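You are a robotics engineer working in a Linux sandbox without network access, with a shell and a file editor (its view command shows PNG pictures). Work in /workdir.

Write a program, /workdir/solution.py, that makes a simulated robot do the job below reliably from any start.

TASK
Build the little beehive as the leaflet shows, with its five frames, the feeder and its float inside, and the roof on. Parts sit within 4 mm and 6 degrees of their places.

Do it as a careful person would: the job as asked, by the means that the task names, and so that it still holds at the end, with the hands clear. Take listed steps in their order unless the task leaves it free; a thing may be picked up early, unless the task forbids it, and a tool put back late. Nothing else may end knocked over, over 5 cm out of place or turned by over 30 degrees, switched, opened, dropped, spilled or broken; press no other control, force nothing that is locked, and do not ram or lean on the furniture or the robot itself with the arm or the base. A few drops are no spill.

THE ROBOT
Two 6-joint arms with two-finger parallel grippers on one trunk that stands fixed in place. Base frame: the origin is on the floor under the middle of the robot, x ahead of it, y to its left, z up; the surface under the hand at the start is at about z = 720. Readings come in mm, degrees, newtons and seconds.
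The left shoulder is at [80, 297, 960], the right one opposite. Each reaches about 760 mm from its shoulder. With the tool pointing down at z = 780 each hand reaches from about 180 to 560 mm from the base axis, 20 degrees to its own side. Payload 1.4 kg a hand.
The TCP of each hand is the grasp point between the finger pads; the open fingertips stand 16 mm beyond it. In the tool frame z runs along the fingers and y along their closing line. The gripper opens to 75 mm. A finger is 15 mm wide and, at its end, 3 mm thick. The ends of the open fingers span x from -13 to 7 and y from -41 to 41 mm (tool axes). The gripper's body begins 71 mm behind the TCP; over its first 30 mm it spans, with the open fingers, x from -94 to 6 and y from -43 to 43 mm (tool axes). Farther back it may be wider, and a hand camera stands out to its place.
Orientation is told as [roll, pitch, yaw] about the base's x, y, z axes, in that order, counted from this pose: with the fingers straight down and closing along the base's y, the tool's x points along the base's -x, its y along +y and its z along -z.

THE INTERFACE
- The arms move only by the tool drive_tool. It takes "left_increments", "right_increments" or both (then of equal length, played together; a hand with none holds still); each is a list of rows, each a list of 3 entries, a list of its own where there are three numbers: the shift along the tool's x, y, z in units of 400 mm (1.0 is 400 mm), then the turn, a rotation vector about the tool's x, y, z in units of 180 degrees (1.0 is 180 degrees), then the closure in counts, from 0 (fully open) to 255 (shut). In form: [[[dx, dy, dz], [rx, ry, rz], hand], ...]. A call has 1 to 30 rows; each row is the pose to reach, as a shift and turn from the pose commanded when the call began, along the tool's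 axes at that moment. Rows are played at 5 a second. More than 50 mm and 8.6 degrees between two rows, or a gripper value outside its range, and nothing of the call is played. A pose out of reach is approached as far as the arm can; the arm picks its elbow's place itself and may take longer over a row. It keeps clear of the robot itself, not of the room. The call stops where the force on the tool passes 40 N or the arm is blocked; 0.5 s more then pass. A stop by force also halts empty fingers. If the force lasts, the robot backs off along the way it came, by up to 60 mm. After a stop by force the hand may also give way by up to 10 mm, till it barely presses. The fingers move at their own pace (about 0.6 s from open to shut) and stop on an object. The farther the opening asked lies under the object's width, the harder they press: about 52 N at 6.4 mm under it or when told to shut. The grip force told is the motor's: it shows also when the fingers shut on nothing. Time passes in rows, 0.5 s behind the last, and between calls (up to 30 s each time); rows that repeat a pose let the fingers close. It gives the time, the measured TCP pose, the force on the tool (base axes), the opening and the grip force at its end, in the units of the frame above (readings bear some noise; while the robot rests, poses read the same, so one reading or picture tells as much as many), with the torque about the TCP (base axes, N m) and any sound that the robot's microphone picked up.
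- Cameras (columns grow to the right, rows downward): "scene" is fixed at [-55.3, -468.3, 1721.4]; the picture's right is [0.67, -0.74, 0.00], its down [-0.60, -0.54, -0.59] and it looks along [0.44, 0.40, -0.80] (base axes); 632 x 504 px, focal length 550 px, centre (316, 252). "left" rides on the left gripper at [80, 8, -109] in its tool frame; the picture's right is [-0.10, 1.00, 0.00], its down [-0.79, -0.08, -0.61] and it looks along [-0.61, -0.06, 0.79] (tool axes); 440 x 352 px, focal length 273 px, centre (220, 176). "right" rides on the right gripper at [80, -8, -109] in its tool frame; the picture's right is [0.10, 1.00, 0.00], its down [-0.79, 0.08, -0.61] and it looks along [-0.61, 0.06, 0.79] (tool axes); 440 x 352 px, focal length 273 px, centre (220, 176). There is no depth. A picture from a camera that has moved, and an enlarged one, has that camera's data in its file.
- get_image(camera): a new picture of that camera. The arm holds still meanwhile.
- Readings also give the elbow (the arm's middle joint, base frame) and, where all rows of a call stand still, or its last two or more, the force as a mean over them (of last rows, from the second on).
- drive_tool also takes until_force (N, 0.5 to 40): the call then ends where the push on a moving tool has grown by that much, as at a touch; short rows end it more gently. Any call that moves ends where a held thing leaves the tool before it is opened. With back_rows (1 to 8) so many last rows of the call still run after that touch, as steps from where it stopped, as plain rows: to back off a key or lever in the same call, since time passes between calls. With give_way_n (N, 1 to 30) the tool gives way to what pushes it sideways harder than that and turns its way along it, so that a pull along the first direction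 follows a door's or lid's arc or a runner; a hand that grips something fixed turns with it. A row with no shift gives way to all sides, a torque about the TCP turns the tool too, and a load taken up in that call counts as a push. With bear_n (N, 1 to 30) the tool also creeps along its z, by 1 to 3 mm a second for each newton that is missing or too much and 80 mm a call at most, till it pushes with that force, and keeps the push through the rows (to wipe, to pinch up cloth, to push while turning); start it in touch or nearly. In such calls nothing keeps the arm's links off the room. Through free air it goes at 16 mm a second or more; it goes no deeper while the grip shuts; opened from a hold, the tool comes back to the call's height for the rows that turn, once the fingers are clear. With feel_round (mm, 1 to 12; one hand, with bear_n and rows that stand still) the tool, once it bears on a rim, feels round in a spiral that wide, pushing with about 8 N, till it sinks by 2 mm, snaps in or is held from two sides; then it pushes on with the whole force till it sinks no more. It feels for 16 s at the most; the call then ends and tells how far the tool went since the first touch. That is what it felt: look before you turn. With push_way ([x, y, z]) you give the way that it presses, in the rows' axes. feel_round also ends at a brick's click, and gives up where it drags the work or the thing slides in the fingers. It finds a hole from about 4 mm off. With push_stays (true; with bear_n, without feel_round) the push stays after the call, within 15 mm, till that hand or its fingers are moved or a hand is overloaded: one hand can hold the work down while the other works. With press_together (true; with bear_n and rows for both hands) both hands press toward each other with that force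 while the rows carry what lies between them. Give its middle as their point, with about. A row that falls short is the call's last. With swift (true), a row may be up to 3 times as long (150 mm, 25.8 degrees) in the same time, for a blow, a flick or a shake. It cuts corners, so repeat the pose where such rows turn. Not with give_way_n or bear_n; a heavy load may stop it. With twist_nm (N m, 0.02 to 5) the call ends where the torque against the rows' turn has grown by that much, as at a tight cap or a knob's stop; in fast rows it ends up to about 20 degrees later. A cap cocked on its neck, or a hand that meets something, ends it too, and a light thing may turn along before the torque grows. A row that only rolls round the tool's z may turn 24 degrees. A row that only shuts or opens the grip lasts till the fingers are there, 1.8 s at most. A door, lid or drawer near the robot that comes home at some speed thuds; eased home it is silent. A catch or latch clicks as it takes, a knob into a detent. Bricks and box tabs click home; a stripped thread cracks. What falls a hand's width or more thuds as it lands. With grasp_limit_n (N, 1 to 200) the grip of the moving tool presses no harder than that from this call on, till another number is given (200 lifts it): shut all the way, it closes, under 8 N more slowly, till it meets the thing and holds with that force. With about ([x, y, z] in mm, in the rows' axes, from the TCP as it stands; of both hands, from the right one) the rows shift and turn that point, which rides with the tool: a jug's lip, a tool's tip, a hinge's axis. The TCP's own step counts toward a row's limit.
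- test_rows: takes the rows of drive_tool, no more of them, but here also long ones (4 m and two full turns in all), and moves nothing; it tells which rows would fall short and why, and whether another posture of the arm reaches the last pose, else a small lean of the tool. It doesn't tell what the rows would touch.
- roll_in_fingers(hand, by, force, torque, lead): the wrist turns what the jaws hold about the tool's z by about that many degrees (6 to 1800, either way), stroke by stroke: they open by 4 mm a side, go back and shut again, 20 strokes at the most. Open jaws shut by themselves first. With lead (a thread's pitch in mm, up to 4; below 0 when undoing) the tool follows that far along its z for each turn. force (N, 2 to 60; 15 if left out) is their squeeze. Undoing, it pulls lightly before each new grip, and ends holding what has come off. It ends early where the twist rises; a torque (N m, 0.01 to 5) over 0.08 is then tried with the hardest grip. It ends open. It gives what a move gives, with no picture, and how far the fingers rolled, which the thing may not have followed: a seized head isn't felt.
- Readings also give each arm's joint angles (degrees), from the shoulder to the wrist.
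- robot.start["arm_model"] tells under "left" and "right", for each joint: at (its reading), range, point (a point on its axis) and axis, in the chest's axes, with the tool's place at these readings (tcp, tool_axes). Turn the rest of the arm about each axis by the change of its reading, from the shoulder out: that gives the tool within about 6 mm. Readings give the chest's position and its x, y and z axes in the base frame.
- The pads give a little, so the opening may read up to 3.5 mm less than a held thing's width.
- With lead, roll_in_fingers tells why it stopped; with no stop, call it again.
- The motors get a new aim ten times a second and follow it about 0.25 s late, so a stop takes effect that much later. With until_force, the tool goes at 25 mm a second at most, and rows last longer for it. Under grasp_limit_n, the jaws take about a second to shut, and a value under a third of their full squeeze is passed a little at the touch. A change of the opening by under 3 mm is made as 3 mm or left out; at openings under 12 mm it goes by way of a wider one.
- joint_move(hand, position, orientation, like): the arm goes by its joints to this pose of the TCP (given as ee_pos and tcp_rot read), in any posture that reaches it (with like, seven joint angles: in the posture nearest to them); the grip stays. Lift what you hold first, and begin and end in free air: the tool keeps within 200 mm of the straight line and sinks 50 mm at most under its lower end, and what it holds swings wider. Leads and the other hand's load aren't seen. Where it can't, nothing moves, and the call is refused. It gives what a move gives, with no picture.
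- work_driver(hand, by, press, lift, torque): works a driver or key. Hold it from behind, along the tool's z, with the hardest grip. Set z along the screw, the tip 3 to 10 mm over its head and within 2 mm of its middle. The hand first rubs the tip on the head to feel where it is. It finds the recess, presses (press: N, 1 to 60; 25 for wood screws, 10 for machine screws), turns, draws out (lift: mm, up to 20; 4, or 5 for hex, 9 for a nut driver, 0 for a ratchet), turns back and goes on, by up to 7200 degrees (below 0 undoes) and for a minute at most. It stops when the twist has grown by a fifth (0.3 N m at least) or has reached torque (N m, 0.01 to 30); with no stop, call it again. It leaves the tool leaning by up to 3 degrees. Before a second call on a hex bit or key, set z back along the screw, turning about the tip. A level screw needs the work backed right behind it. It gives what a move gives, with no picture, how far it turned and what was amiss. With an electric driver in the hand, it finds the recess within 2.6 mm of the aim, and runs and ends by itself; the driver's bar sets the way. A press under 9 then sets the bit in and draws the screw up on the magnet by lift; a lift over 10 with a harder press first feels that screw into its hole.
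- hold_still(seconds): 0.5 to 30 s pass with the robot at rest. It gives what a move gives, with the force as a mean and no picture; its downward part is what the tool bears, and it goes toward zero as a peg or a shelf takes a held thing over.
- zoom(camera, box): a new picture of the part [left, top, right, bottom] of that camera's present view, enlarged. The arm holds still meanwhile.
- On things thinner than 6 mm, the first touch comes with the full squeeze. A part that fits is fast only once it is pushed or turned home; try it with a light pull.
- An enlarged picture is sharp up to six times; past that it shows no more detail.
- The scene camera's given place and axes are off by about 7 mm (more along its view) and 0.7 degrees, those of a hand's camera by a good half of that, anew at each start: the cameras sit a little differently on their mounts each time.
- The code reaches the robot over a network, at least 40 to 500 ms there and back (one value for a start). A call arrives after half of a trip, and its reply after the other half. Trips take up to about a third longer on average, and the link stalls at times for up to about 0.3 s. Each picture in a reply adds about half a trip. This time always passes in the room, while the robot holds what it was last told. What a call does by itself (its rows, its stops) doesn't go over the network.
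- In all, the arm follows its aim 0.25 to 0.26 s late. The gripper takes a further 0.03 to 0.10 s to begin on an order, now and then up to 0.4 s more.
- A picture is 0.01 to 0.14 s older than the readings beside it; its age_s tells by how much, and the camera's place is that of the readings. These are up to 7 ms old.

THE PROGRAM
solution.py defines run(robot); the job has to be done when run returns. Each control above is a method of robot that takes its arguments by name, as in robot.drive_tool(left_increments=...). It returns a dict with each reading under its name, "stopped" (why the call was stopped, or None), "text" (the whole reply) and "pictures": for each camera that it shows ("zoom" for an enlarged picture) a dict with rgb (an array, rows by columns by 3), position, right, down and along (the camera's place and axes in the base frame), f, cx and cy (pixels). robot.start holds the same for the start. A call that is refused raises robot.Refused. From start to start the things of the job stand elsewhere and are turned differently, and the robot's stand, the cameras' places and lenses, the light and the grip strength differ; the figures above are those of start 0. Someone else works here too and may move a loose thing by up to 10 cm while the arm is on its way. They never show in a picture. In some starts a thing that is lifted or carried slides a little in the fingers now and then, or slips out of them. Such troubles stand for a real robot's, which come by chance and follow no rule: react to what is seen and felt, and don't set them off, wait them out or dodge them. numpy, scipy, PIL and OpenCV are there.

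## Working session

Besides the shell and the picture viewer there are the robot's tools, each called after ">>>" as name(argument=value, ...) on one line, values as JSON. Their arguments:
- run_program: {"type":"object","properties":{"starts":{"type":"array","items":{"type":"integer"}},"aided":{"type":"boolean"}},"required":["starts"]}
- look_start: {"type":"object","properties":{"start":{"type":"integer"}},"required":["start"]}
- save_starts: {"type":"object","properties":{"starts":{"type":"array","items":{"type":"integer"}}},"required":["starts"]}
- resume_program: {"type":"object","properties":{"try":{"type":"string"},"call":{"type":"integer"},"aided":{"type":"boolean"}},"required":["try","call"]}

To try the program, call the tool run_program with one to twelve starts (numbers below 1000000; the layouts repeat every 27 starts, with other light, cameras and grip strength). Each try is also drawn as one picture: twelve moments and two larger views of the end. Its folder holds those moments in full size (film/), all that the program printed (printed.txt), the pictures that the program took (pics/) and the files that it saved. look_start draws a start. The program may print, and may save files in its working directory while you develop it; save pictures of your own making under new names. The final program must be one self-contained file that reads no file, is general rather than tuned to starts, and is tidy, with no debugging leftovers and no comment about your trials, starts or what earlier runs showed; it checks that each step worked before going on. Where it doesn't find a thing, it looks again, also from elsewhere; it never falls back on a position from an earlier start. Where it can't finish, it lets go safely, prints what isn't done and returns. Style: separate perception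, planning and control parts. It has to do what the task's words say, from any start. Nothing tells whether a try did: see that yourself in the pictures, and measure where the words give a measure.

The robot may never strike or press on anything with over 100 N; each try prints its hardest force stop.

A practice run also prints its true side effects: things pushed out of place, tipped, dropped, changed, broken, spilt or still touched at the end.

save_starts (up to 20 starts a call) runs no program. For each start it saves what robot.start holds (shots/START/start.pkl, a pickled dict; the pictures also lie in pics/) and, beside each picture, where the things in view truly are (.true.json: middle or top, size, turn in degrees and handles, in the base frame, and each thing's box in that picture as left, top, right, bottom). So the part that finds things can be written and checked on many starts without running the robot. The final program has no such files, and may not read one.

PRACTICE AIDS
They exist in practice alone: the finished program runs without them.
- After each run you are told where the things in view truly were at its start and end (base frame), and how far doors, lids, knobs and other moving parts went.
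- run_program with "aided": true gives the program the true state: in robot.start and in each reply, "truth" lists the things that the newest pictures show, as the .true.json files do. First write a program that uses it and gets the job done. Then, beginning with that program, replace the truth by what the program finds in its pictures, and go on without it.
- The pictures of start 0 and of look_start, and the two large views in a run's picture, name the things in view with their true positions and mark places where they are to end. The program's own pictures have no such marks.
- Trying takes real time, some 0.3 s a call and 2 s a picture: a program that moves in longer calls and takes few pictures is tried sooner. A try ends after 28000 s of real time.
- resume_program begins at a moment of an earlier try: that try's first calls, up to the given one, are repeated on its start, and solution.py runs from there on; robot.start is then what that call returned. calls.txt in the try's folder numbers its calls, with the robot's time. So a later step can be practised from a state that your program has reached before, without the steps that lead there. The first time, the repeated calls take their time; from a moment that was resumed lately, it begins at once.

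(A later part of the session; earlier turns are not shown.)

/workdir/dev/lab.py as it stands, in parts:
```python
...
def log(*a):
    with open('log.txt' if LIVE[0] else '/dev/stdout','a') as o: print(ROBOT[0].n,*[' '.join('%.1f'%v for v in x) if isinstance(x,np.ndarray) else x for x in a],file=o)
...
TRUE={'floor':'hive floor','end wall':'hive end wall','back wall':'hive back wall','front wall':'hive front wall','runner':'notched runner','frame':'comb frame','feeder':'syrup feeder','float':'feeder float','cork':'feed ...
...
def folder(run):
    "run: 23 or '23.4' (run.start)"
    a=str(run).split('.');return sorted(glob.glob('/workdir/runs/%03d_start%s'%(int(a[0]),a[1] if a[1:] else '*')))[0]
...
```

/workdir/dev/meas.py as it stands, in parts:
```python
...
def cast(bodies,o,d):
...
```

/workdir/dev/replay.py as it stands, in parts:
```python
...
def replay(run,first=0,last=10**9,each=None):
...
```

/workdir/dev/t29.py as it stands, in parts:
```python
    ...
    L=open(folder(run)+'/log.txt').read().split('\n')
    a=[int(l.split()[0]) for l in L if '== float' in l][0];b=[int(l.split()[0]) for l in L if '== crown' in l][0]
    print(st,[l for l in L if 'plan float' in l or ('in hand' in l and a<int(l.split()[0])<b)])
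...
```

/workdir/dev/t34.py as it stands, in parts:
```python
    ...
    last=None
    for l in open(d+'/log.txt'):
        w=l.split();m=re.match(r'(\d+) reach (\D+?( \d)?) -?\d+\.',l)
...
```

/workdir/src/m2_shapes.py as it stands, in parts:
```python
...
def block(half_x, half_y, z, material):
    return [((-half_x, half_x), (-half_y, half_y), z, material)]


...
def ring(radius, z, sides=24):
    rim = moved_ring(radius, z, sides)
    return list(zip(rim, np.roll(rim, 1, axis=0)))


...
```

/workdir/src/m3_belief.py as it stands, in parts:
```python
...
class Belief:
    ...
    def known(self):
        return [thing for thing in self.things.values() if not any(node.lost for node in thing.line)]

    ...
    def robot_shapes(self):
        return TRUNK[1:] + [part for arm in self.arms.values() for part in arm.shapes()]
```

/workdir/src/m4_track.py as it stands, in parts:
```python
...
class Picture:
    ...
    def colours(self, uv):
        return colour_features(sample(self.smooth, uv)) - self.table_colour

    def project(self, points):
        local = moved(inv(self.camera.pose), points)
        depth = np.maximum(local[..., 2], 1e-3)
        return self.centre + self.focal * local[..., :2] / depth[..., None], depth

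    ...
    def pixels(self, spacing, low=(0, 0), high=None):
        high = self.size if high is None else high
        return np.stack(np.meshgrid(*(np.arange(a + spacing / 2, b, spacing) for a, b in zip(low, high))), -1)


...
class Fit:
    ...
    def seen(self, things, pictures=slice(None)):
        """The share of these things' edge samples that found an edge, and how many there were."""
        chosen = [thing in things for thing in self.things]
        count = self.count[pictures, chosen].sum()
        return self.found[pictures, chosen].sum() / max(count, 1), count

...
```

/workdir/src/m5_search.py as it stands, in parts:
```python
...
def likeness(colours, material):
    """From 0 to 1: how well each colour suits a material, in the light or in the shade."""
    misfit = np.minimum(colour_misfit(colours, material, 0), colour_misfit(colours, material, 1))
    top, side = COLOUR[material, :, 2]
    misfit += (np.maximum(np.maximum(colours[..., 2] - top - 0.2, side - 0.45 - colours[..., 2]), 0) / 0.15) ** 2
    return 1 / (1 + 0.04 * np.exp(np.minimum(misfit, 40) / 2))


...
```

```bash
cd /workdir/dev; ls; cat t35.py t36.py replay.py 2>/dev/null; ls ../runs/*/ops.bin | wc -l; du -sh ../runs; df -h /workdir | tail -1; ls ../shots | wc -l
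```

```text
P.json
__pycache__
ba.py
build.py
cmd.py
colstat.py
cst.py
dbg.py
fake.py
fin.py
fine.py
fing.py
gauge.py
geo.py
k2.py
k3.py
kfit.py
kin0.py
lab.py
meas.py
ov.py
par.sh
pgeo.py
plat.py
probe.py
probe2.py
probe3.py
probe4.py
raw.py
rec.py
replay.py
room.py
scan.py
sheet.py
show.py
sol_main.py
sub.py
sum.py
t1.py
t10.py
t11.py
t12.py
t13.py
t14.py
t15.py
t16.py
t17.py
t18.py
t19.py
t2.py
t20.py
t21.py
t22.py
t23.py
t24.py
t25.py
t26.py
t27.py
t28.py
t29.py
t3.py
t30.py
t31.py
t32.py
t33.py
t34.py
t35.py
t36.py
t37.py
t4.py
t5.py
t6.py
t7.py
t8.py
t9.py
tl.py
top.py
track.py
"t35.py runs: looks whose shaky things fit poorly"
import sys,glob,re,collections,pickle,numpy as np
from tl import *
N=collections.Counter();low=collections.defaultdict(list)
class V(pickle.Unpickler):
    def persistent_load(s,p): return p[1]
for d in sorted(sum((glob.glob('/workdir/runs/%03d_start*'%int(r)) for r in sys.argv[1:]),[])):
    looks={int(l.split()[0]):l for l in open(d+'/looks.txt') if ' camera ' in l[:22]};o=open(d+'/ops.bin','rb');hive={'floor'}
    while True:
        try: n,cls,name,a,k,truth=V(o).load()
        except EOFError: break
        if name in('attach','put'):
            (hive.add if a[1] in hive or a[0]=='floor' else hive.discard)(a[0])
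        if name=='explain' and len(a)>1:
            for t in a[1]:
                q=[(float(s),int(c)) for m in range(n-len(a[0])+1,n+1) for nm,s,c in re.findall(r' ([a-z ]+?(?: \d)?):([\d.]+)/(\d+)',looks.get(m,'')) if nm in(hive if t=='floor' else {t})]
                c=sum(x[1] for x in q)
                if c>=10:
                    s=sum(x[0]*x[1] for x in q)/c;key=re.sub(r' \d','',t);N[key]+=1
                    if s<.68: low[key].append((round(s,2),c,d[-3:],n))
for k in N: print(k,N[k],len(low[k]),sum(x[0]<.62 for x in low[k]),sorted(low[k])[:7])
from replay import *
os.chdir('/tmp')
def each(B,n,s,truth):
    t=B.belief.things[sys.argv[4]];u=[x['centre'] for x in truth if x['name']==TRUE.get(t.name,t.name)]
    print(n,'%.2f/%d'%s.seen(B.belief.family(t)),t.middle.round(),u,'%.0fs'%(time.time()-t0),flush=True)
t0=time.time();builtins.log=lambda *a:print(*a)
replay(sys.argv[1],int(sys.argv[2]),int(sys.argv[3]),each)
"replays a run's belief operations with the present code: replay.py RUN [first call] [last call] [ov]"
from lab import *
def replay(run,first=0,last=10**9,each=None):
    d=folder(run);LIVE[0]=False
    cps=sorted(int(f.split('cp')[-1][:-4]) for f in glob.glob(d+'/cp*.pkl'));c0=max([c for c in cps if c<=first] or cps[:1]);B=checkpoint(run,c0)
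    nodes={n.name:n for n in B.belief.nodes}
    class U(pickle.Unpickler):
        def persistent_load(s,p):
            if p[0]=='pic': return (lambda:Picture(nodes[p[1]],cv2.imdecode(np.frombuffer(p[2],np.uint8),1),p[3],p[4],np.array(p[5],np.float32)))
            return nodes[p[1]] if p[0]=='node' else B.belief.arms[p[1]]
    real=lambda x:[real(y) for y in x] if isinstance(x,list) else x() if callable(x) and x.__name__=='<lambda>' else x
    o=open(d+'/ops.bin','rb');ROBOT[0]=type('R',(),{})
    while True:
        try: n,cls,name,a,k,truth=U(o).load()
        except EOFError: return B
        if n<=c0 and c0: continue
        if n>last: return B
        if name in('observe','seat') and gap(a[0].pose,a[1].pose@a[2])[1]>90:
            F=np.eye(len(B.belief.cov));F[a[0].index,a[0].index]=adjoint(turn('z',180));B.belief.cov=F@B.belief.cov@F.T;a[0].local=a[0].local@turn('z',180)
        ROBOT[0].n=n;r=getattr(B.belief if cls=='Belief' else B.eyes,name)(*real(list(a)),**k)
        if name=='explain' and each: each(B,n,r,truth)
if __name__=='__main__':
    errs=[];ov='ov' in sys.argv;quiet='q' in sys.argv;os.chdir('/tmp')
    def each(B,n,sight,truth):
        if ov: pictures_seen(B.eyes,sight)
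        for t in B.belief.known():
            if isinstance(t.parent,ArmModel) and len(sight.pictures)>1:
                e=true_error(B.belief,t,truth)
                if e is not None: errs.append(e)
                if not quiet: log(t.name,t.parent.name,e,'%.2f/%d'%sight.seen([t]),'hive %.2f/%d'%sight.seen(B.belief.family(B.floor)))
    replay(sys.argv[1],*[int(x) for x in sys.argv[2:] if x.isdigit()],each=each)
    if errs: e=np.abs(errs);print(len(e),'rms',np.sqrt((e**2).mean(0)),'max',e.max(0))
36
14G	../runs
/dev/vda        252G   15G   67G  19% /
14
```

```bash
cd /workdir; cat src/m3_belief.py | sed -n 1,250p
```

```text
from m2_shapes import *

# ======================================================================================
# Perception 1: the belief. One Kalman filter holds the poses of all things and cameras and
# the errors of both arms, so that every picture improves all of them.
# ======================================================================================


def spread(mm, degrees):
    """Standard deviations of a twist; each argument is one number or three."""
    return np.r_[np.broadcast_to(mm, 3), np.broadcast_to(degrees, 3) * DEG]


class Node:
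    """A pose that is counted from a parent: another node, an arm's tool, or the base frame (None)."""

    def __init__(self, name, shape, parent, local, index):
        self.name, self.shape, self.parent, self.local, self.index = name, shape, parent, local, index
        self.lost = False

    @property
    def pose(self):
        return self.local if self.parent is None else self.parent.pose @ self.local

    @property
    def middle(self):
        return moved(self.pose, self.shape.middle)

    @property
    def corners(self):
        return moved(self.pose, self.shape.corners)

    @property
    def line(self):
        """This node and the nodes that it rides on."""
        return [self] + (self.parent.line if isinstance(self.parent, Node) else [])

    def jacobian(self, size):
        J = np.zeros((6, size)) if self.parent is None else self.parent.jacobian(size)
        J[:, self.index] += adjoint(self.pose)
        return J


class ArmModel:
    """Where an arm truly is, given its reading: offsets, sag and backlash of its joints."""

    # Rows: fixed offset, sag under the hand's weight, backlash, and a rest that changes as the arm moves.
    EXPECTED = np.array([[0] * 6, [0, 0.4, 0, 1.5, 2.0, 1.0], [0, 0, 0, 0.1, 0.1, 0.05], [0] * 6])
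    SPREAD = np.array([[2.0] * 6, [0, 0.8, 0.8, 1.2, 1.5, 1.5], [0, 0.05, 0.05, 0.08, 0.08, 0.08], [0.11] + [0.08] * 5])
    PAN_PLAY = 0.16
    HAND_MASS_AT = (-40, 0, -110)
    USUAL_LEVERS = np.array([0, 1.3, 1.1, 0.25, 0, 0])

    def __init__(self, belief, side, reading, mount):
        self.side, self.name = side, side
        self.base = belief.add_node(side + " base", None, None, shift(*SHOULDER[side]), spread(5, 1.0))
        self.errors, self.index = self.EXPECTED.copy(), belief.add_states(self.SPREAD.ravel())
        self.mount = mount
        self.camera = belief.add_node(side + " camera", None, self, mount, spread(3, 0.4))
        self.reading, self.opening = reading, 75.0
        self.refresh()

    def refresh(self):
        angles = joint_angles(self.side, self.reading)
        self.levers = self._levers(angles)
        self.links = link_poses(self.base.pose, angles + (self.levers * self.errors).sum(0))
        self.pose = self.links[-1]

    def _levers(self, angles):
        """How much each kind of error counts in each joint in this posture."""
        links = link_poses(np.eye(4), angles)
        mass = moved(links[-1], self.HAND_MASS_AT)
        torque = np.array([(mass - T[:3, 3])[:2] @ T[1::-1, "xyz".index(axis)].dot(np.diag([1, -1])) for T, (_, axis) in zip(links, JOINTS)])
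        return np.array([np.ones(6), torque / 300, np.tanh(torque / 3), np.ones(6)])

    def _true_angles(self, tools):
        return joint_angles(self.side, shift(*SHOULDER[self.side]) @ inv(self.base.pose) @ np.asarray(tools))

    def command_for(self, tool):
        """The reading at which the tool truly stands at this pose."""
        angles = true = self._true_angles(tool)
        for _ in range(2):
            angles = true - (self._levers(angles) * self.errors).sum(0)
        return tool_at(self.side, angles)

    def slack(self, tools):
        """How many degrees the tightest joint has left at one true tool pose or many."""
        true = self._true_angles(tools)
        return np.minimum(slack(true - self.errors[0] - self.USUAL_LEVERS * self.errors[1]), slack(true) + 3)

    def jacobian(self, size):
        J = self.base.jacobian(size)
        axes = np.array([adjoint(T)[:, 3 + "xyz".index(axis)] for T, (_, axis) in zip(self.links, JOINTS)]).T
        J[:, self.index] += np.tile(axes, 4) * self.levers.ravel() * DEG
        return J

    def shapes(self):
        return hand_shapes(self.pose, self.opening) + [(shape, self.links[k]) for k, shape in LINKS.items()]


def camera_pose(picture):
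    T = shift(*picture["position"])
    u, _, v = np.linalg.svd(np.array([picture["right"], picture["down"], picture["along"]]).T)
    T[:3, :3] = u @ v
    return T


def tool_reading(reply, side):
    return pose_from_reading(reply[side + "_ee_pos"], reply[side + "_tcp_rot"])


class Belief:
    IN_RACK = spread((0.7, 0.3, 0.2), (0.3, 0.05, 0.1))

    def __init__(self, start):
        self.cov = np.zeros((0, 0))
        self.nodes, self.things, self.arms = [], {}, {}
        pictures = start["pictures"]
        self.cameras = {"scene": self.add_node("scene camera", None, None, camera_pose(pictures["scene"]), spread(6, 0.6))}
        for side in SIDES:
            reading = tool_reading(start, side)
            self.arms[side] = ArmModel(self, side, reading, inv(reading) @ camera_pose(pictures[side]))
            self.cameras[side] = self.arms[side].camera
        self._pin([self.cameras["scene"]] + [arm.base for arm in self.arms.values()])
        self.things["platform"] = self.add_node("platform", PLATFORM, None, np.eye(4), spread((5, 0, 0), 0))
        for name in (*RACKS, *LOOSE):
            root = self.things[name] = self.add_node(name, SHAPES[name], None, np.eye(4), np.zeros(6))
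            root.lost = True
            for part, kind, y in RACKS.get(name, ()):
                self.things[part] = self.add_node(part, SHAPES[kind], root, shift(0, y, RACK_SEAT), self.IN_RACK)

    def _pin(self, nodes):
        """Pictures tell only how things stand to each other, so these nodes' mean place on the floor is taken as given."""
        D = sum((adjoint(shift(*-node.pose[:3, 3])) @ node.jacobian(len(self.cov)))[:2] for node in nodes)
        self.cov -= self.cov @ D.T @ np.linalg.solve(D @ self.cov @ D.T, D @ self.cov)

    def add_states(self, deviations):
        old = len(self.cov)
        self.cov = np.pad(self.cov, (0, len(deviations)))
        self.cov[old:, old:] = np.diag(np.square(deviations))
        return slice(old, len(self.cov))

    def add_node(self, name, shape, parent, local, deviations):
        self.nodes.append(Node(name, shape, parent, local, self.add_states(deviations)))
        return self.nodes[-1]

    def known(self):
        return [thing for thing in self.things.values() if not any(node.lost for node in thing.line)]

    def family(self, thing):
        """The thing and all that rides on it."""
        return [other for other in self.things.values() if thing in other.line]

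    def put(self, thing, parent, local, deviations):
        """Sets a thing at a new pose, forgetting what was known of it."""
        thing.parent, thing.local, thing.lost = parent, local, False
        self.cov[thing.index] = self.cov[:, thing.index] = 0
        self.loosen(thing, deviations)

    def lose(self, thing):
        thing.lost = True

    def reverse(self, thing):
        """The thing is the other way round."""
        F = np.eye(len(self.cov))
        F[thing.index, thing.index] = adjoint(turn("z", 180))
        self.cov, thing.local = F @ self.cov @ F.T, thing.local @ turn("z", 180)

    def loosen(self, node, deviations, frame=np.eye(4)):
        """The node may have moved by this much along and about a frame that is given in its own axes."""
        A = adjoint(frame)
        self.cov[node.index, node.index] += A @ np.diag(np.square(deviations)) @ A.T

    def loosen_alike(self, things, deviation):
        """These things may all have made the same shift, of about this vector (base frame) either way."""
        change = np.zeros(len(self.cov))
        for thing in things:
            change[thing.index][:3] = deviation @ thing.pose[:3, :3]
        self.cov += np.outer(change, change)

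    def attach(self, thing, parent):
        """From now on the thing moves with this parent."""
        F, pose = np.eye(len(self.cov)), thing.pose
        F[thing.index] = adjoint(inv(pose)) @ self.relative(thing, parent)
        self.cov = F @ self.cov @ F.T
        thing.parent, thing.local = parent, pose if parent is None else inv(parent.pose) @ pose

    def correct(self, change):
        for node in self.nodes:
            node.local = node.local @ step(change[node.index])
        for arm in self.arms.values():
            arm.errors = arm.errors + change[arm.index].reshape(4, 6)
            arm.refresh()

    def snapshot(self):
        return (self.cov.copy(), [(node.parent, node.local, node.lost) for node in self.nodes],
                [arm.errors.copy() for arm in self.arms.values()])

    def restore(self, snapshot):
        self.cov = snapshot[0].copy()
        for node, state in zip(self.nodes, snapshot[1]):
            node.parent, node.local, node.lost = state
        for arm, errors in zip(self.arms.values(), snapshot[2]):
            arm.errors = errors.copy()
            arm.refresh()

    def arm_moved(self, side, readings, opening, slow, jolt):
        """Follows an arm through these readings; jolt (degrees) is what a contact or a load may add."""
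        arm = self.arms[side]
        travel = np.diff(joint_angles(side, np.array([arm.reading, *readings])), axis=0)
        keep = np.exp(-np.abs(travel).sum(0) / 15 - 0.03 * (0.5 + np.abs(travel).sum()))
        play = arm.errors[3, 0]
        for pan in travel[:, 0]:
            play = np.clip(play - pan, -arm.PAN_PLAY, arm.PAN_PLAY)
        keep[0] = 0.8 * np.exp(-np.abs(travel[:, 0]).sum() / 0.4)
        arm.errors[3] *= keep
        arm.errors[3, 0] = 0.8 * play if slow else 0.0
        rest = slice(arm.index.stop - 6, arm.index.stop)
        self.cov[rest] *= keep[:, None]
        self.cov[:, rest] *= keep
        self.cov[rest, rest] += np.diag(arm.SPREAD[3] ** 2 * (1 - keep ** 2) + jolt ** 2)
        arm.reading, arm.opening = readings[-1], opening
        arm.refresh()

    def relative(self, thing, other):
        """How the thing's pose as seen from the other node (a twist in the base frame) changes with the states."""
        return thing.jacobian(len(self.cov)) - (0 if other is None else other.jacobian(len(self.cov)))

    def observe(self, thing, other, expected, deviations, frame=np.eye(4)):
        """The thing is known to stand so, counted from the other node; an infinite deviation says nothing."""
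        known = np.isfinite(deviations)
        A = adjoint(inv(frame))[known]
        D = A @ adjoint(inv(thing.pose)) @ self.relative(thing, other)
        gain = self.cov @ D.T @ np.linalg.inv(D @ self.cov @ D.T + np.diag(deviations[known] ** 2))
        self.correct(gain @ A @ twist_of(inv(thing.pose) @ other.pose @ expected))
        self.cov -= gain @ D @ self.cov
        self.cov = (self.cov + self.cov.T) / 2

    def doubt(self, thing, other):
        """Largest standard deviation (mm) of the thing's corners as seen from the other node."""
        D = adjoint(inv(thing.pose)) @ self.relative(thing, other)
        A = np.array([adjoint(shift(*-corner))[:3] for corner in thing.shape.corners]) @ D
        return float(np.sqrt(np.einsum("cin,nm,cim->ci", A, self.cov, A, optimize=True).max()))

    def robot_shapes(self):
        return TRUNK[1:] + [part for arm in self.arms.values() for part in arm.shapes()]
```

```bash
cd /workdir; cp -r src bak/src_k
cd dev; cat > t38.py <<'E'
"t38.py runs: region-colour statistics of small things in the survey and at the float"
from replay import *
os.chdir('/tmp');builtins.log=lambda *a:None
def region(B,P,t):
    b=B.belief;uv,d=P.project(t.corners)
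    if d.min()<30: return None
    m=0.25*np.ptp(uv,axis=0).min()+3;sp=max(1,int(np.sqrt(np.prod(np.ptp(uv,axis=0)+2*m))/40))
    lo,hi=np.clip(uv.min(0)-m,0,P.size),np.clip(uv.max(0)+m,0,P.size)
    if (hi-lo).min()<3: return None
    px=P.pixels(sp,lo,hi);flat=px.reshape(-1,2)
    _,owner,mat,side=P.cast([(t.shape,t.pose)]+[(o.shape,o.pose) for o in b.known() if o is not t]+b.robot_shapes(),flat)
    c=P.colours(flat);own=likeness(c,t.shape.material[0]);tab=likeness(c,0)
    ins=(owner==0).reshape(px.shape[:2]).astype(np.uint8)
    k=max(1,int(round(m/sp)));ring=(cv2.dilate(ins,np.ones((2*k+1,)*2))>cv2.dilate(ins,np.ones((3,3)))).ravel()&(owner<0)
    ins=ins.ravel()>0
    if ins.sum()<15: return None
    return own[ins].mean(),own[ring].mean() if ring.any() else -1,tab[ring].mean() if ring.any() else -1,ins.sum()*sp*sp
def each(B,n,s,truth):
    for name in SMALL:
        t=B.belief.things[name]
        if t.lost or (t.parent is not None and name!='float'): continue
        u=[np.linalg.norm(t.middle-x['centre']) for x in truth if x['name']==TRUE.get(t.name,t.name)]
        for k,P in enumerate(s.pictures):
            r=region(B,P,t)
            if r: print(run,n,P.camera.name[:5],name[:5],getattr(t.parent,'name','-')[:5],'err %.0f'%(u[0] if u else -1),'edge %.2f %d'%s.seen([t],k),'own %.2f ringown %.2f ringtab %.2f px %d'%r,flush=True)
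for run in eval(sys.argv[1]):
    cps=sorted(int(f.split('cp')[-1][:-4]) for f in glob.glob(folder(run)+'/cp*.pkl'))
    replay(run,0,cps[1],each)
    f=[int(l.split()[0]) for l in open(folder(run)+'/log.txt') if '== float' in l]
    if f: replay(run,f[0],f[0]+45,each)
E
cat par.sh; R1=$(ls -d ../runs/046_* | sed 's/.*046_start/46./' | tr '\n' ' '); echo $R1
(OMP_NUM_THREADS=1 timeout 560 python3 t38.py "['46.170','46.168','46.162','46.163','46.164','46.165']" > /tmp/r1.txt 2>&1 &) ; OMP_NUM_THREADS=1 timeout 560 python3 t38.py "['46.172','46.167','46.166','46.169','46.173','46.175']" > /tmp/r2.txt 2>&1; sleep 5; grep -c . /tmp/r1.txt /tmp/r2.txt; grep "46.170\|46.168" /tmp/r1.txt | head -120
```

```text
export OMP_NUM_THREADS=1 OPENBLAS_NUM_THREADS=1
timeout 550 python3 $1 "list($2)[::2]" > /tmp/a.txt 2>&1 &
timeout 550 python3 $1 "list($2)[1::2]" > /tmp/b.txt 2>&1; wait; cat /tmp/a.txt /tmp/b.txt
46.162 46.163 46.164 46.165 46.166 46.167 46.168 46.169 46.170 46.172 46.173 46.175
/tmp/r1.txt:0
/tmp/r2.txt:34
```

```bash
cat /tmp/r1.txt; cat /tmp/r2.txt; ps aux | grep t38 | head; uptime
```

```text
46.172 26 left  cork - err -1 edge 0.88 23 own 0.94 ringown 0.00 ringtab 0.96 px 648
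46.172 28 left  cork - err -1 edge 0.80 10 own 0.93 ringown 0.00 ringtab 0.96 px 329
46.172 30 left  entra - err 3 edge 0.88 38 own 0.90 ringown 0.00 ringtab 0.93 px 1294
46.172 30 left  cork - err -1 edge 0.86 21 own 0.93 ringown 0.00 ringtab 0.96 px 706
46.172 34 right float - err 4 edge 0.86 34 own 0.90 ringown 0.00 ringtab 0.95 px 944
46.172 34 right cork - err -1 edge 0.90 15 own 0.89 ringown 0.00 ringtab 0.96 px 470
46.172 37 left  entra - err 4 edge 0.74 7 own 0.79 ringown 0.00 ringtab 0.94 px 205
46.172 37 left  cork - err -1 edge 0.87 25 own 0.95 ringown 0.00 ringtab 0.96 px 639
46.172 39 left  entra - err 5 edge 0.77 15 own 0.94 ringown 0.01 ringtab 0.95 px 604
46.172 39 left  cork - err -1 edge 0.88 5 own 0.88 ringown 0.00 ringtab 0.96 px 299
46.172 41 left  float - err 4 edge 0.71 6 own 0.85 ringown 0.00 ringtab 0.96 px 168
46.172 41 left  cork - err -1 edge 0.90 30 own 0.95 ringown 0.00 ringtab 0.96 px 1094
46.172 44 right entra - err 5 edge 0.10 1 own 0.59 ringown 0.00 ringtab 0.96 px 71
46.172 44 right cork - err -1 edge 0.91 18 own 0.91 ringown 0.00 ringtab 0.95 px 454
Traceback (most recent call last):
  File "/workdir/dev/t38.py", line 28, in <module>
    replay(run,0,cps[1],each)
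    ~~~~~~^^^^^^^^^^^^^^^^^^^
  File "/workdir/dev/replay.py", line 20, in replay
    ROBOT[0].n=n;r=getattr(B.belief if cls=='Belief' else B.eyes,name)(*real(list(a)),**k)
                   ~~~~~~~~~~~~~~~~~~~~~~~~~~~~~~~~~~~~~~~~~~~~~~~~~~~^^^^^^^^^^^^^^^^^^^^
  File "/workdir/dev/lab.py", line 62, in g
    try: r=f(self,*a,**k)
           ~^^^^^^^^^^^^^
  File "/workdir/src/m5_search.py", line 227, in measure_platform
    self.look("scene")
    ~~~~~~~~~^^^^^^^^^
  File "/workdir/src/m5_search.py", line 231, in look
    return self.explain([self.take(name)], shaky)
                         ~~~~~~~~~^^^^^^
  File "/workdir/src/m5_search.py", line 147, in take
    return self.picture_from(name, self.robot.get_image(camera=name)["pictures"][name])
                                   ^^^^^^^^^^^^^^^^^^^^
AttributeError: 'NoneType' object has no attribute 'get_image'
agent     4731  0.0  0.0   7696  3084 ?        S    06:39   0:00 timeout 560 python3 t38.py ['46.170','46.168','46.162','46.163','46.164','46.165']
agent     4758  0.0  0.0   4320  2636 ?        S    06:39   0:00 grep t38
 06:39:48 up  3:48,  0 users,  load average: 0.52, 0.17, 0.05
```

```bash
cd /workdir/dev; pkill -f t38.py; sed -i "s/        if n>last: return B/        if n>last: return B\n        if name=='measure_platform': continue/" replay.py
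(OMP_NUM_THREADS=1 timeout 560 python3 t38.py "['46.170','46.168','46.162','46.163','46.164','46.165']" > /tmp/r1.txt 2>&1 &) ; OMP_NUM_THREADS=1 timeout 560 python3 t38.py "['46.172','46.167','46.166','46.169','46.173','46.175']" > /tmp/r2.txt 2>&1; sleep 20; grep -c . /tmp/r1.txt /tmp/r2.txt; grep "46.170" /tmp/r1.txt | head -40;  grep "46.168" /tmp/r1.txt | awk '$2>600' | grep float; grep "46.172" /tmp/r2.txt | awk '$2>600' | grep float
```

```text
/tmp/r1.txt:150
/tmp/r2.txt:153
46.170 39 right cork - err -1 edge 0.53 23 own 0.87 ringown 0.60 ringtab 0.35 px 658
46.170 43 left  entra - err 7 edge 0.65 27 own 0.87 ringown 0.05 ringtab 0.76 px 775
46.170 45 right cork - err -1 edge 0.47 14 own 0.90 ringown 0.54 ringtab 0.41 px 397
46.170 47 right float - err 6 edge 0.87 29 own 0.95 ringown 0.01 ringtab 0.94 px 736
46.170 50 left  entra - err 7 edge 0.71 24 own 0.91 ringown 0.03 ringtab 0.74 px 672
46.170 52 left  entra - err 7 edge 0.81 32 own 0.91 ringown 0.04 ringtab 0.84 px 1315
46.170 57 right entra - err 7 edge 0.74 18 own 0.81 ringown 0.05 ringtab 0.83 px 309
46.170 60 right float - err 6 edge 0.90 29 own 0.92 ringown 0.00 ringtab 0.93 px 1044
46.170 60 right cork - err 665 edge 0.59 7 own 0.93 ringown 0.43 ringtab 0.51 px 158
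46.170 615 right float - err 5 edge 0.83 60 own 0.95 ringown 0.01 ringtab 0.94 px 3136
46.170 618 right float - err 5 edge 0.91 80 own 0.92 ringown 0.03 ringtab 0.92 px 5350
46.170 621 right float right err 7 edge 0.86 56 own 0.95 ringown 0.00 ringtab 0.95 px 3843
46.170 623 right float right err 9 edge 0.89 58 own 0.90 ringown 0.00 ringtab 0.95 px 3834
46.170 627 right float - err 5 edge 0.86 59 own 0.96 ringown 0.00 ringtab 0.95 px 2763
46.170 632 right float - err 5 edge 0.82 64 own 0.94 ringown 0.00 ringtab 0.96 px 2840
46.170 632 right cork - err -1 edge 0.54 9 own 0.92 ringown 0.39 ringtab 0.54 px 518
46.170 635 right float - err 5 edge 0.86 71 own 0.94 ringown 0.04 ringtab 0.96 px 3808
46.170 635 right cork - err -1 edge 0.00 0 own 0.95 ringown 0.09 ringtab 0.82 px 150
46.170 638 right float right err 5 edge 0.88 51 own 0.94 ringown 0.00 ringtab 0.95 px 3668
46.170 638 right cork - err -1 edge 0.52 4 own 0.91 ringown 0.29 ringtab 0.63 px 398
46.170 643 right float right err 5 edge 0.85 54 own 0.94 ringown 0.00 ringtab 0.79 px 3704
46.170 643 left  float right err 5 edge 0.80 123 own 0.91 ringown 0.00 ringtab 0.95 px 6544
46.170 647 right float right err 5 edge 0.78 52 own 0.95 ringown -1.00 ringtab -1.00 px 3700
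46.170 647 left  float right err 5 edge 0.89 74 own 0.91 ringown 0.01 ringtab 0.95 px 6475
46.168 606 left  float - err 2 edge 0.82 65 own 0.96 ringown 0.06 ringtab 0.90 px 2628
46.168 609 left  float - err 2 edge 0.83 84 own 0.96 ringown 0.06 ringtab 0.89 px 4272
46.168 612 left  float left err 1 edge 0.88 59 own 0.95 ringown 0.00 ringtab 0.95 px 4236
46.168 618 left  float left err 0 edge 0.70 59 own 0.95 ringown -1.00 ringtab -1.00 px 4230
46.168 618 right float left err 0 edge 0.93 52 own 0.95 ringown -1.00 ringtab -1.00 px 4150
46.168 622 left  float left err 1 edge 0.77 61 own 0.96 ringown -1.00 ringtab -1.00 px 4266
46.168 622 right float left err 1 edge 0.88 89 own 0.87 ringown -1.00 ringtab -1.00 px 4100
46.168 626 left  float left err 1 edge 0.73 61 own 0.95 ringown -1.00 ringtab -1.00 px 4293
46.168 626 right float left err 1 edge 0.85 89 own 0.86 ringown -1.00 ringtab -1.00 px 4100
46.168 634 left  float floor err 98 edge 0.38 54 own 0.12 ringown -1.00 ringtab -1.00 px 2560
46.168 637 left  float floor err 98 edge 0.31 70 own 0.18 ringown -1.00 ringtab -1.00 px 3472
46.168 639 left  float floor err 98 edge 0.20 67 own 0.08 ringown -1.00 ringtab -1.00 px 3492
46.168 643 left  float floor err 98 edge 0.22 65 own 0.06 ringown -1.00 ringtab -1.00 px 2812
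46.172 654 right float - err 4 edge 0.78 64 own 0.95 ringown 0.07 ringtab 0.95 px 3132
46.172 657 right float - err 4 edge 0.82 67 own 0.92 ringown 0.08 ringtab 0.95 px 3772
46.172 660 right float right err 5 edge 0.90 50 own 0.87 ringown 0.00 ringtab 0.96 px 3428
46.172 665 right float right err 4 edge 0.65 52 own 0.87 ringown 0.03 ringtab 0.22 px 3460
46.172 665 left  float right err 4 edge 0.82 114 own 0.95 ringown 0.07 ringtab 0.95 px 6496
46.172 665 scene float right err 4 edge 0.93 1 own 0.89 ringown -1.00 ringtab -1.00 px 1025
46.172 669 right float right err 4 edge 0.74 52 own 0.85 ringown -1.00 ringtab -1.00 px 3464
46.172 669 left  float right err 4 edge 0.83 46 own 0.90 ringown 0.00 ringtab 0.95 px 5632
46.172 669 scene float right err 4 edge 0.90 1 own 0.90 ringown -1.00 ringtab -1.00 px 1025
46.172 679 left  float floor err 87 edge 0.09 60 own 0.01 ringown -1.00 ringtab -1.00 px 2840
46.172 682 left  float floor err 87 edge 0.12 63 own 0.00 ringown -1.00 ringtab -1.00 px 3152
46.172 690 right float floor err 87 edge 0.07 59 own 0.01 ringown 0.02 ringtab 0.11 px 3222
46.172 693 right float floor err 87 edge 0.04 53 own 0.00 ringown 0.04 ringtab 0.01 px 3114
```

```bash
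cat /tmp/r1.txt /tmp/r2.txt | grep -v "Traceback\|^ " | python3 -c "
import sys,numpy as np,collections
D=collections.defaultdict(list)
for l in sys.stdin:
    p=l.split()
    if len(p)<18: print(l);continue
    bad=(p[0]=='46.170' and p[3]=='cork') or float(p[6])>30
    if not bad: D[p[3],p[4]=='-'].append((float(p[11]),float(p[13]),float(p[15]),int(p[17]),l.strip()))
for k,v in D.items():
    print(k,len(v))
    for r in sorted(v)[:5]: print('   ',r[4])
    for r in sorted(v,key=lambda r:-r[1])[:4]: print('  R',r[4])
"; grep "46.167" /tmp/r2.txt | grep cork
```

```text
('entra', True) 53
    46.167 54 left  entra - err 7 edge 0.83 6 own 0.52 ringown 0.13 ringtab 0.82 px 274
    46.162 42 right entra - err 2 edge 0.49 8 own 0.53 ringown 0.00 ringtab 0.64 px 221
    46.168 62 right entra - err 1 edge 0.67 4 own 0.57 ringown 0.00 ringtab 0.91 px 53
    46.164 54 right entra - err 5 edge 0.30 9 own 0.58 ringown 0.00 ringtab 0.76 px 190
    46.172 44 right entra - err 5 edge 0.10 1 own 0.59 ringown 0.00 ringtab 0.96 px 71
  R 46.175 47 left  entra - err 6 edge 0.78 39 own 0.94 ringown 0.14 ringtab 0.77 px 974
  R 46.167 54 left  entra - err 7 edge 0.83 6 own 0.52 ringown 0.13 ringtab 0.82 px 274
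  R 46.175 43 left  entra - err 6 edge 0.73 31 own 0.94 ringown 0.09 ringtab 0.90 px 762
  R 46.175 51 right entra - err 5 edge 0.73 27 own 0.91 ringown 0.09 ringtab 0.86 px 630
('float', True) 76
    46.162 42 right float - err 3 edge 0.43 26 own 0.33 ringown 0.00 ringtab 0.80 px 854
    46.164 44 left  float - err 4 edge 0.91 1 own 0.80 ringown 0.00 ringtab 0.96 px 27
    46.163 51 left  float - err 3 edge 0.94 4 own 0.81 ringown 0.00 ringtab 0.96 px 79
    46.173 580 right float - err 3 edge 0.79 47 own 0.82 ringown 0.00 ringtab 0.93 px 2580
    46.173 578 right float - err 3 edge 0.78 48 own 0.82 ringown 0.00 ringtab 0.93 px 2640
  R 46.164 746 right float - err 5 edge 0.86 48 own 0.92 ringown 0.11 ringtab 0.94 px 2688
  R 46.172 657 right float - err 4 edge 0.82 67 own 0.92 ringown 0.08 ringtab 0.95 px 3772
  R 46.164 743 right float - err 5 edge 0.79 59 own 0.94 ringown 0.07 ringtab 0.95 px 3044
  R 46.172 654 right float - err 4 edge 0.78 64 own 0.95 ringown 0.07 ringtab 0.95 px 3132
('float', False) 76
    46.164 758 right float right err 5 edge 0.81 40 own 0.75 ringown -1.00 ringtab -1.00 px 2544
    46.173 583 right float right err 3 edge 0.83 39 own 0.77 ringown 0.00 ringtab 0.90 px 2468
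    46.166 609 right float left err 1 edge 0.91 65 own 0.78 ringown -1.00 ringtab -1.00 px 3100
    46.162 589 left  float left err 3 edge 0.88 50 own 0.79 ringown 0.00 ringtab 0.96 px 3832
    46.164 754 right float right err 5 edge 0.69 42 own 0.84 ringown -1.00 ringtab -1.00 px 2552
  R 46.166 605 right float left err 1 edge 0.89 84 own 0.95 ringown 0.28 ringtab 0.77 px 5650
  R 46.169 617 left  float right err 4 edge 0.81 87 own 0.95 ringown 0.11 ringtab 0.65 px 5985
  R 46.172 665 left  float right err 4 edge 0.82 114 own 0.95 ringown 0.07 ringtab 0.95 px 6496
  R 46.169 617 right float right err 4 edge 0.62 52 own 0.92 ringown 0.04 ringtab 0.00 px 3588
('cork', True) 84
    46.164 743 right cork - err -1 edge 0.00 0 own 0.48 ringown 0.00 ringtab 0.94 px 19
    46.162 42 right cork - err -1 edge 0.82 16 own 0.72 ringown 0.00 ringtab 0.90 px 515
    46.164 749 right cork - err -1 edge 0.86 7 own 0.76 ringown 0.00 ringtab 0.94 px 297
    46.173 578 right cork - err -1 edge 0.88 32 own 0.78 ringown 0.07 ringtab 0.81 px 2852
    46.173 580 right cork - err -1 edge 0.87 32 own 0.82 ringown 0.07 ringtab 0.79 px 2848
  R 46.175 644 right cork - err -1 edge 0.82 14 own 0.87 ringown 0.15 ringtab 0.93 px 2350
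  R 46.173 578 right cork - err -1 edge 0.88 32 own 0.78 ringown 0.07 ringtab 0.81 px 2852
  R 46.173 580 right cork - err -1 edge 0.87 32 own 0.82 ringown 0.07 ringtab 0.79 px 2848
  R 46.165 703 right cork - err -1 edge 0.91 1 own 0.92 ringown 0.04 ringtab 0.84 px 135
46.167 49 right cork - err -1 edge 0.90 12 own 0.92 ringown 0.03 ringtab 0.91 px 278
46.167 51 right cork - err 7 edge 0.90 23 own 0.94 ringown 0.01 ringtab 0.95 px 660
46.167 54 left  cork - err 7 edge 0.83 17 own 0.93 ringown 0.03 ringtab 0.91 px 342
46.167 58 left  cork - err 7 edge 0.89 13 own 0.92 ringown 0.01 ringtab 0.95 px 388
46.167 65 right cork - err -1 edge 0.88 12 own 0.95 ringown 0.02 ringtab 0.93 px 424
```

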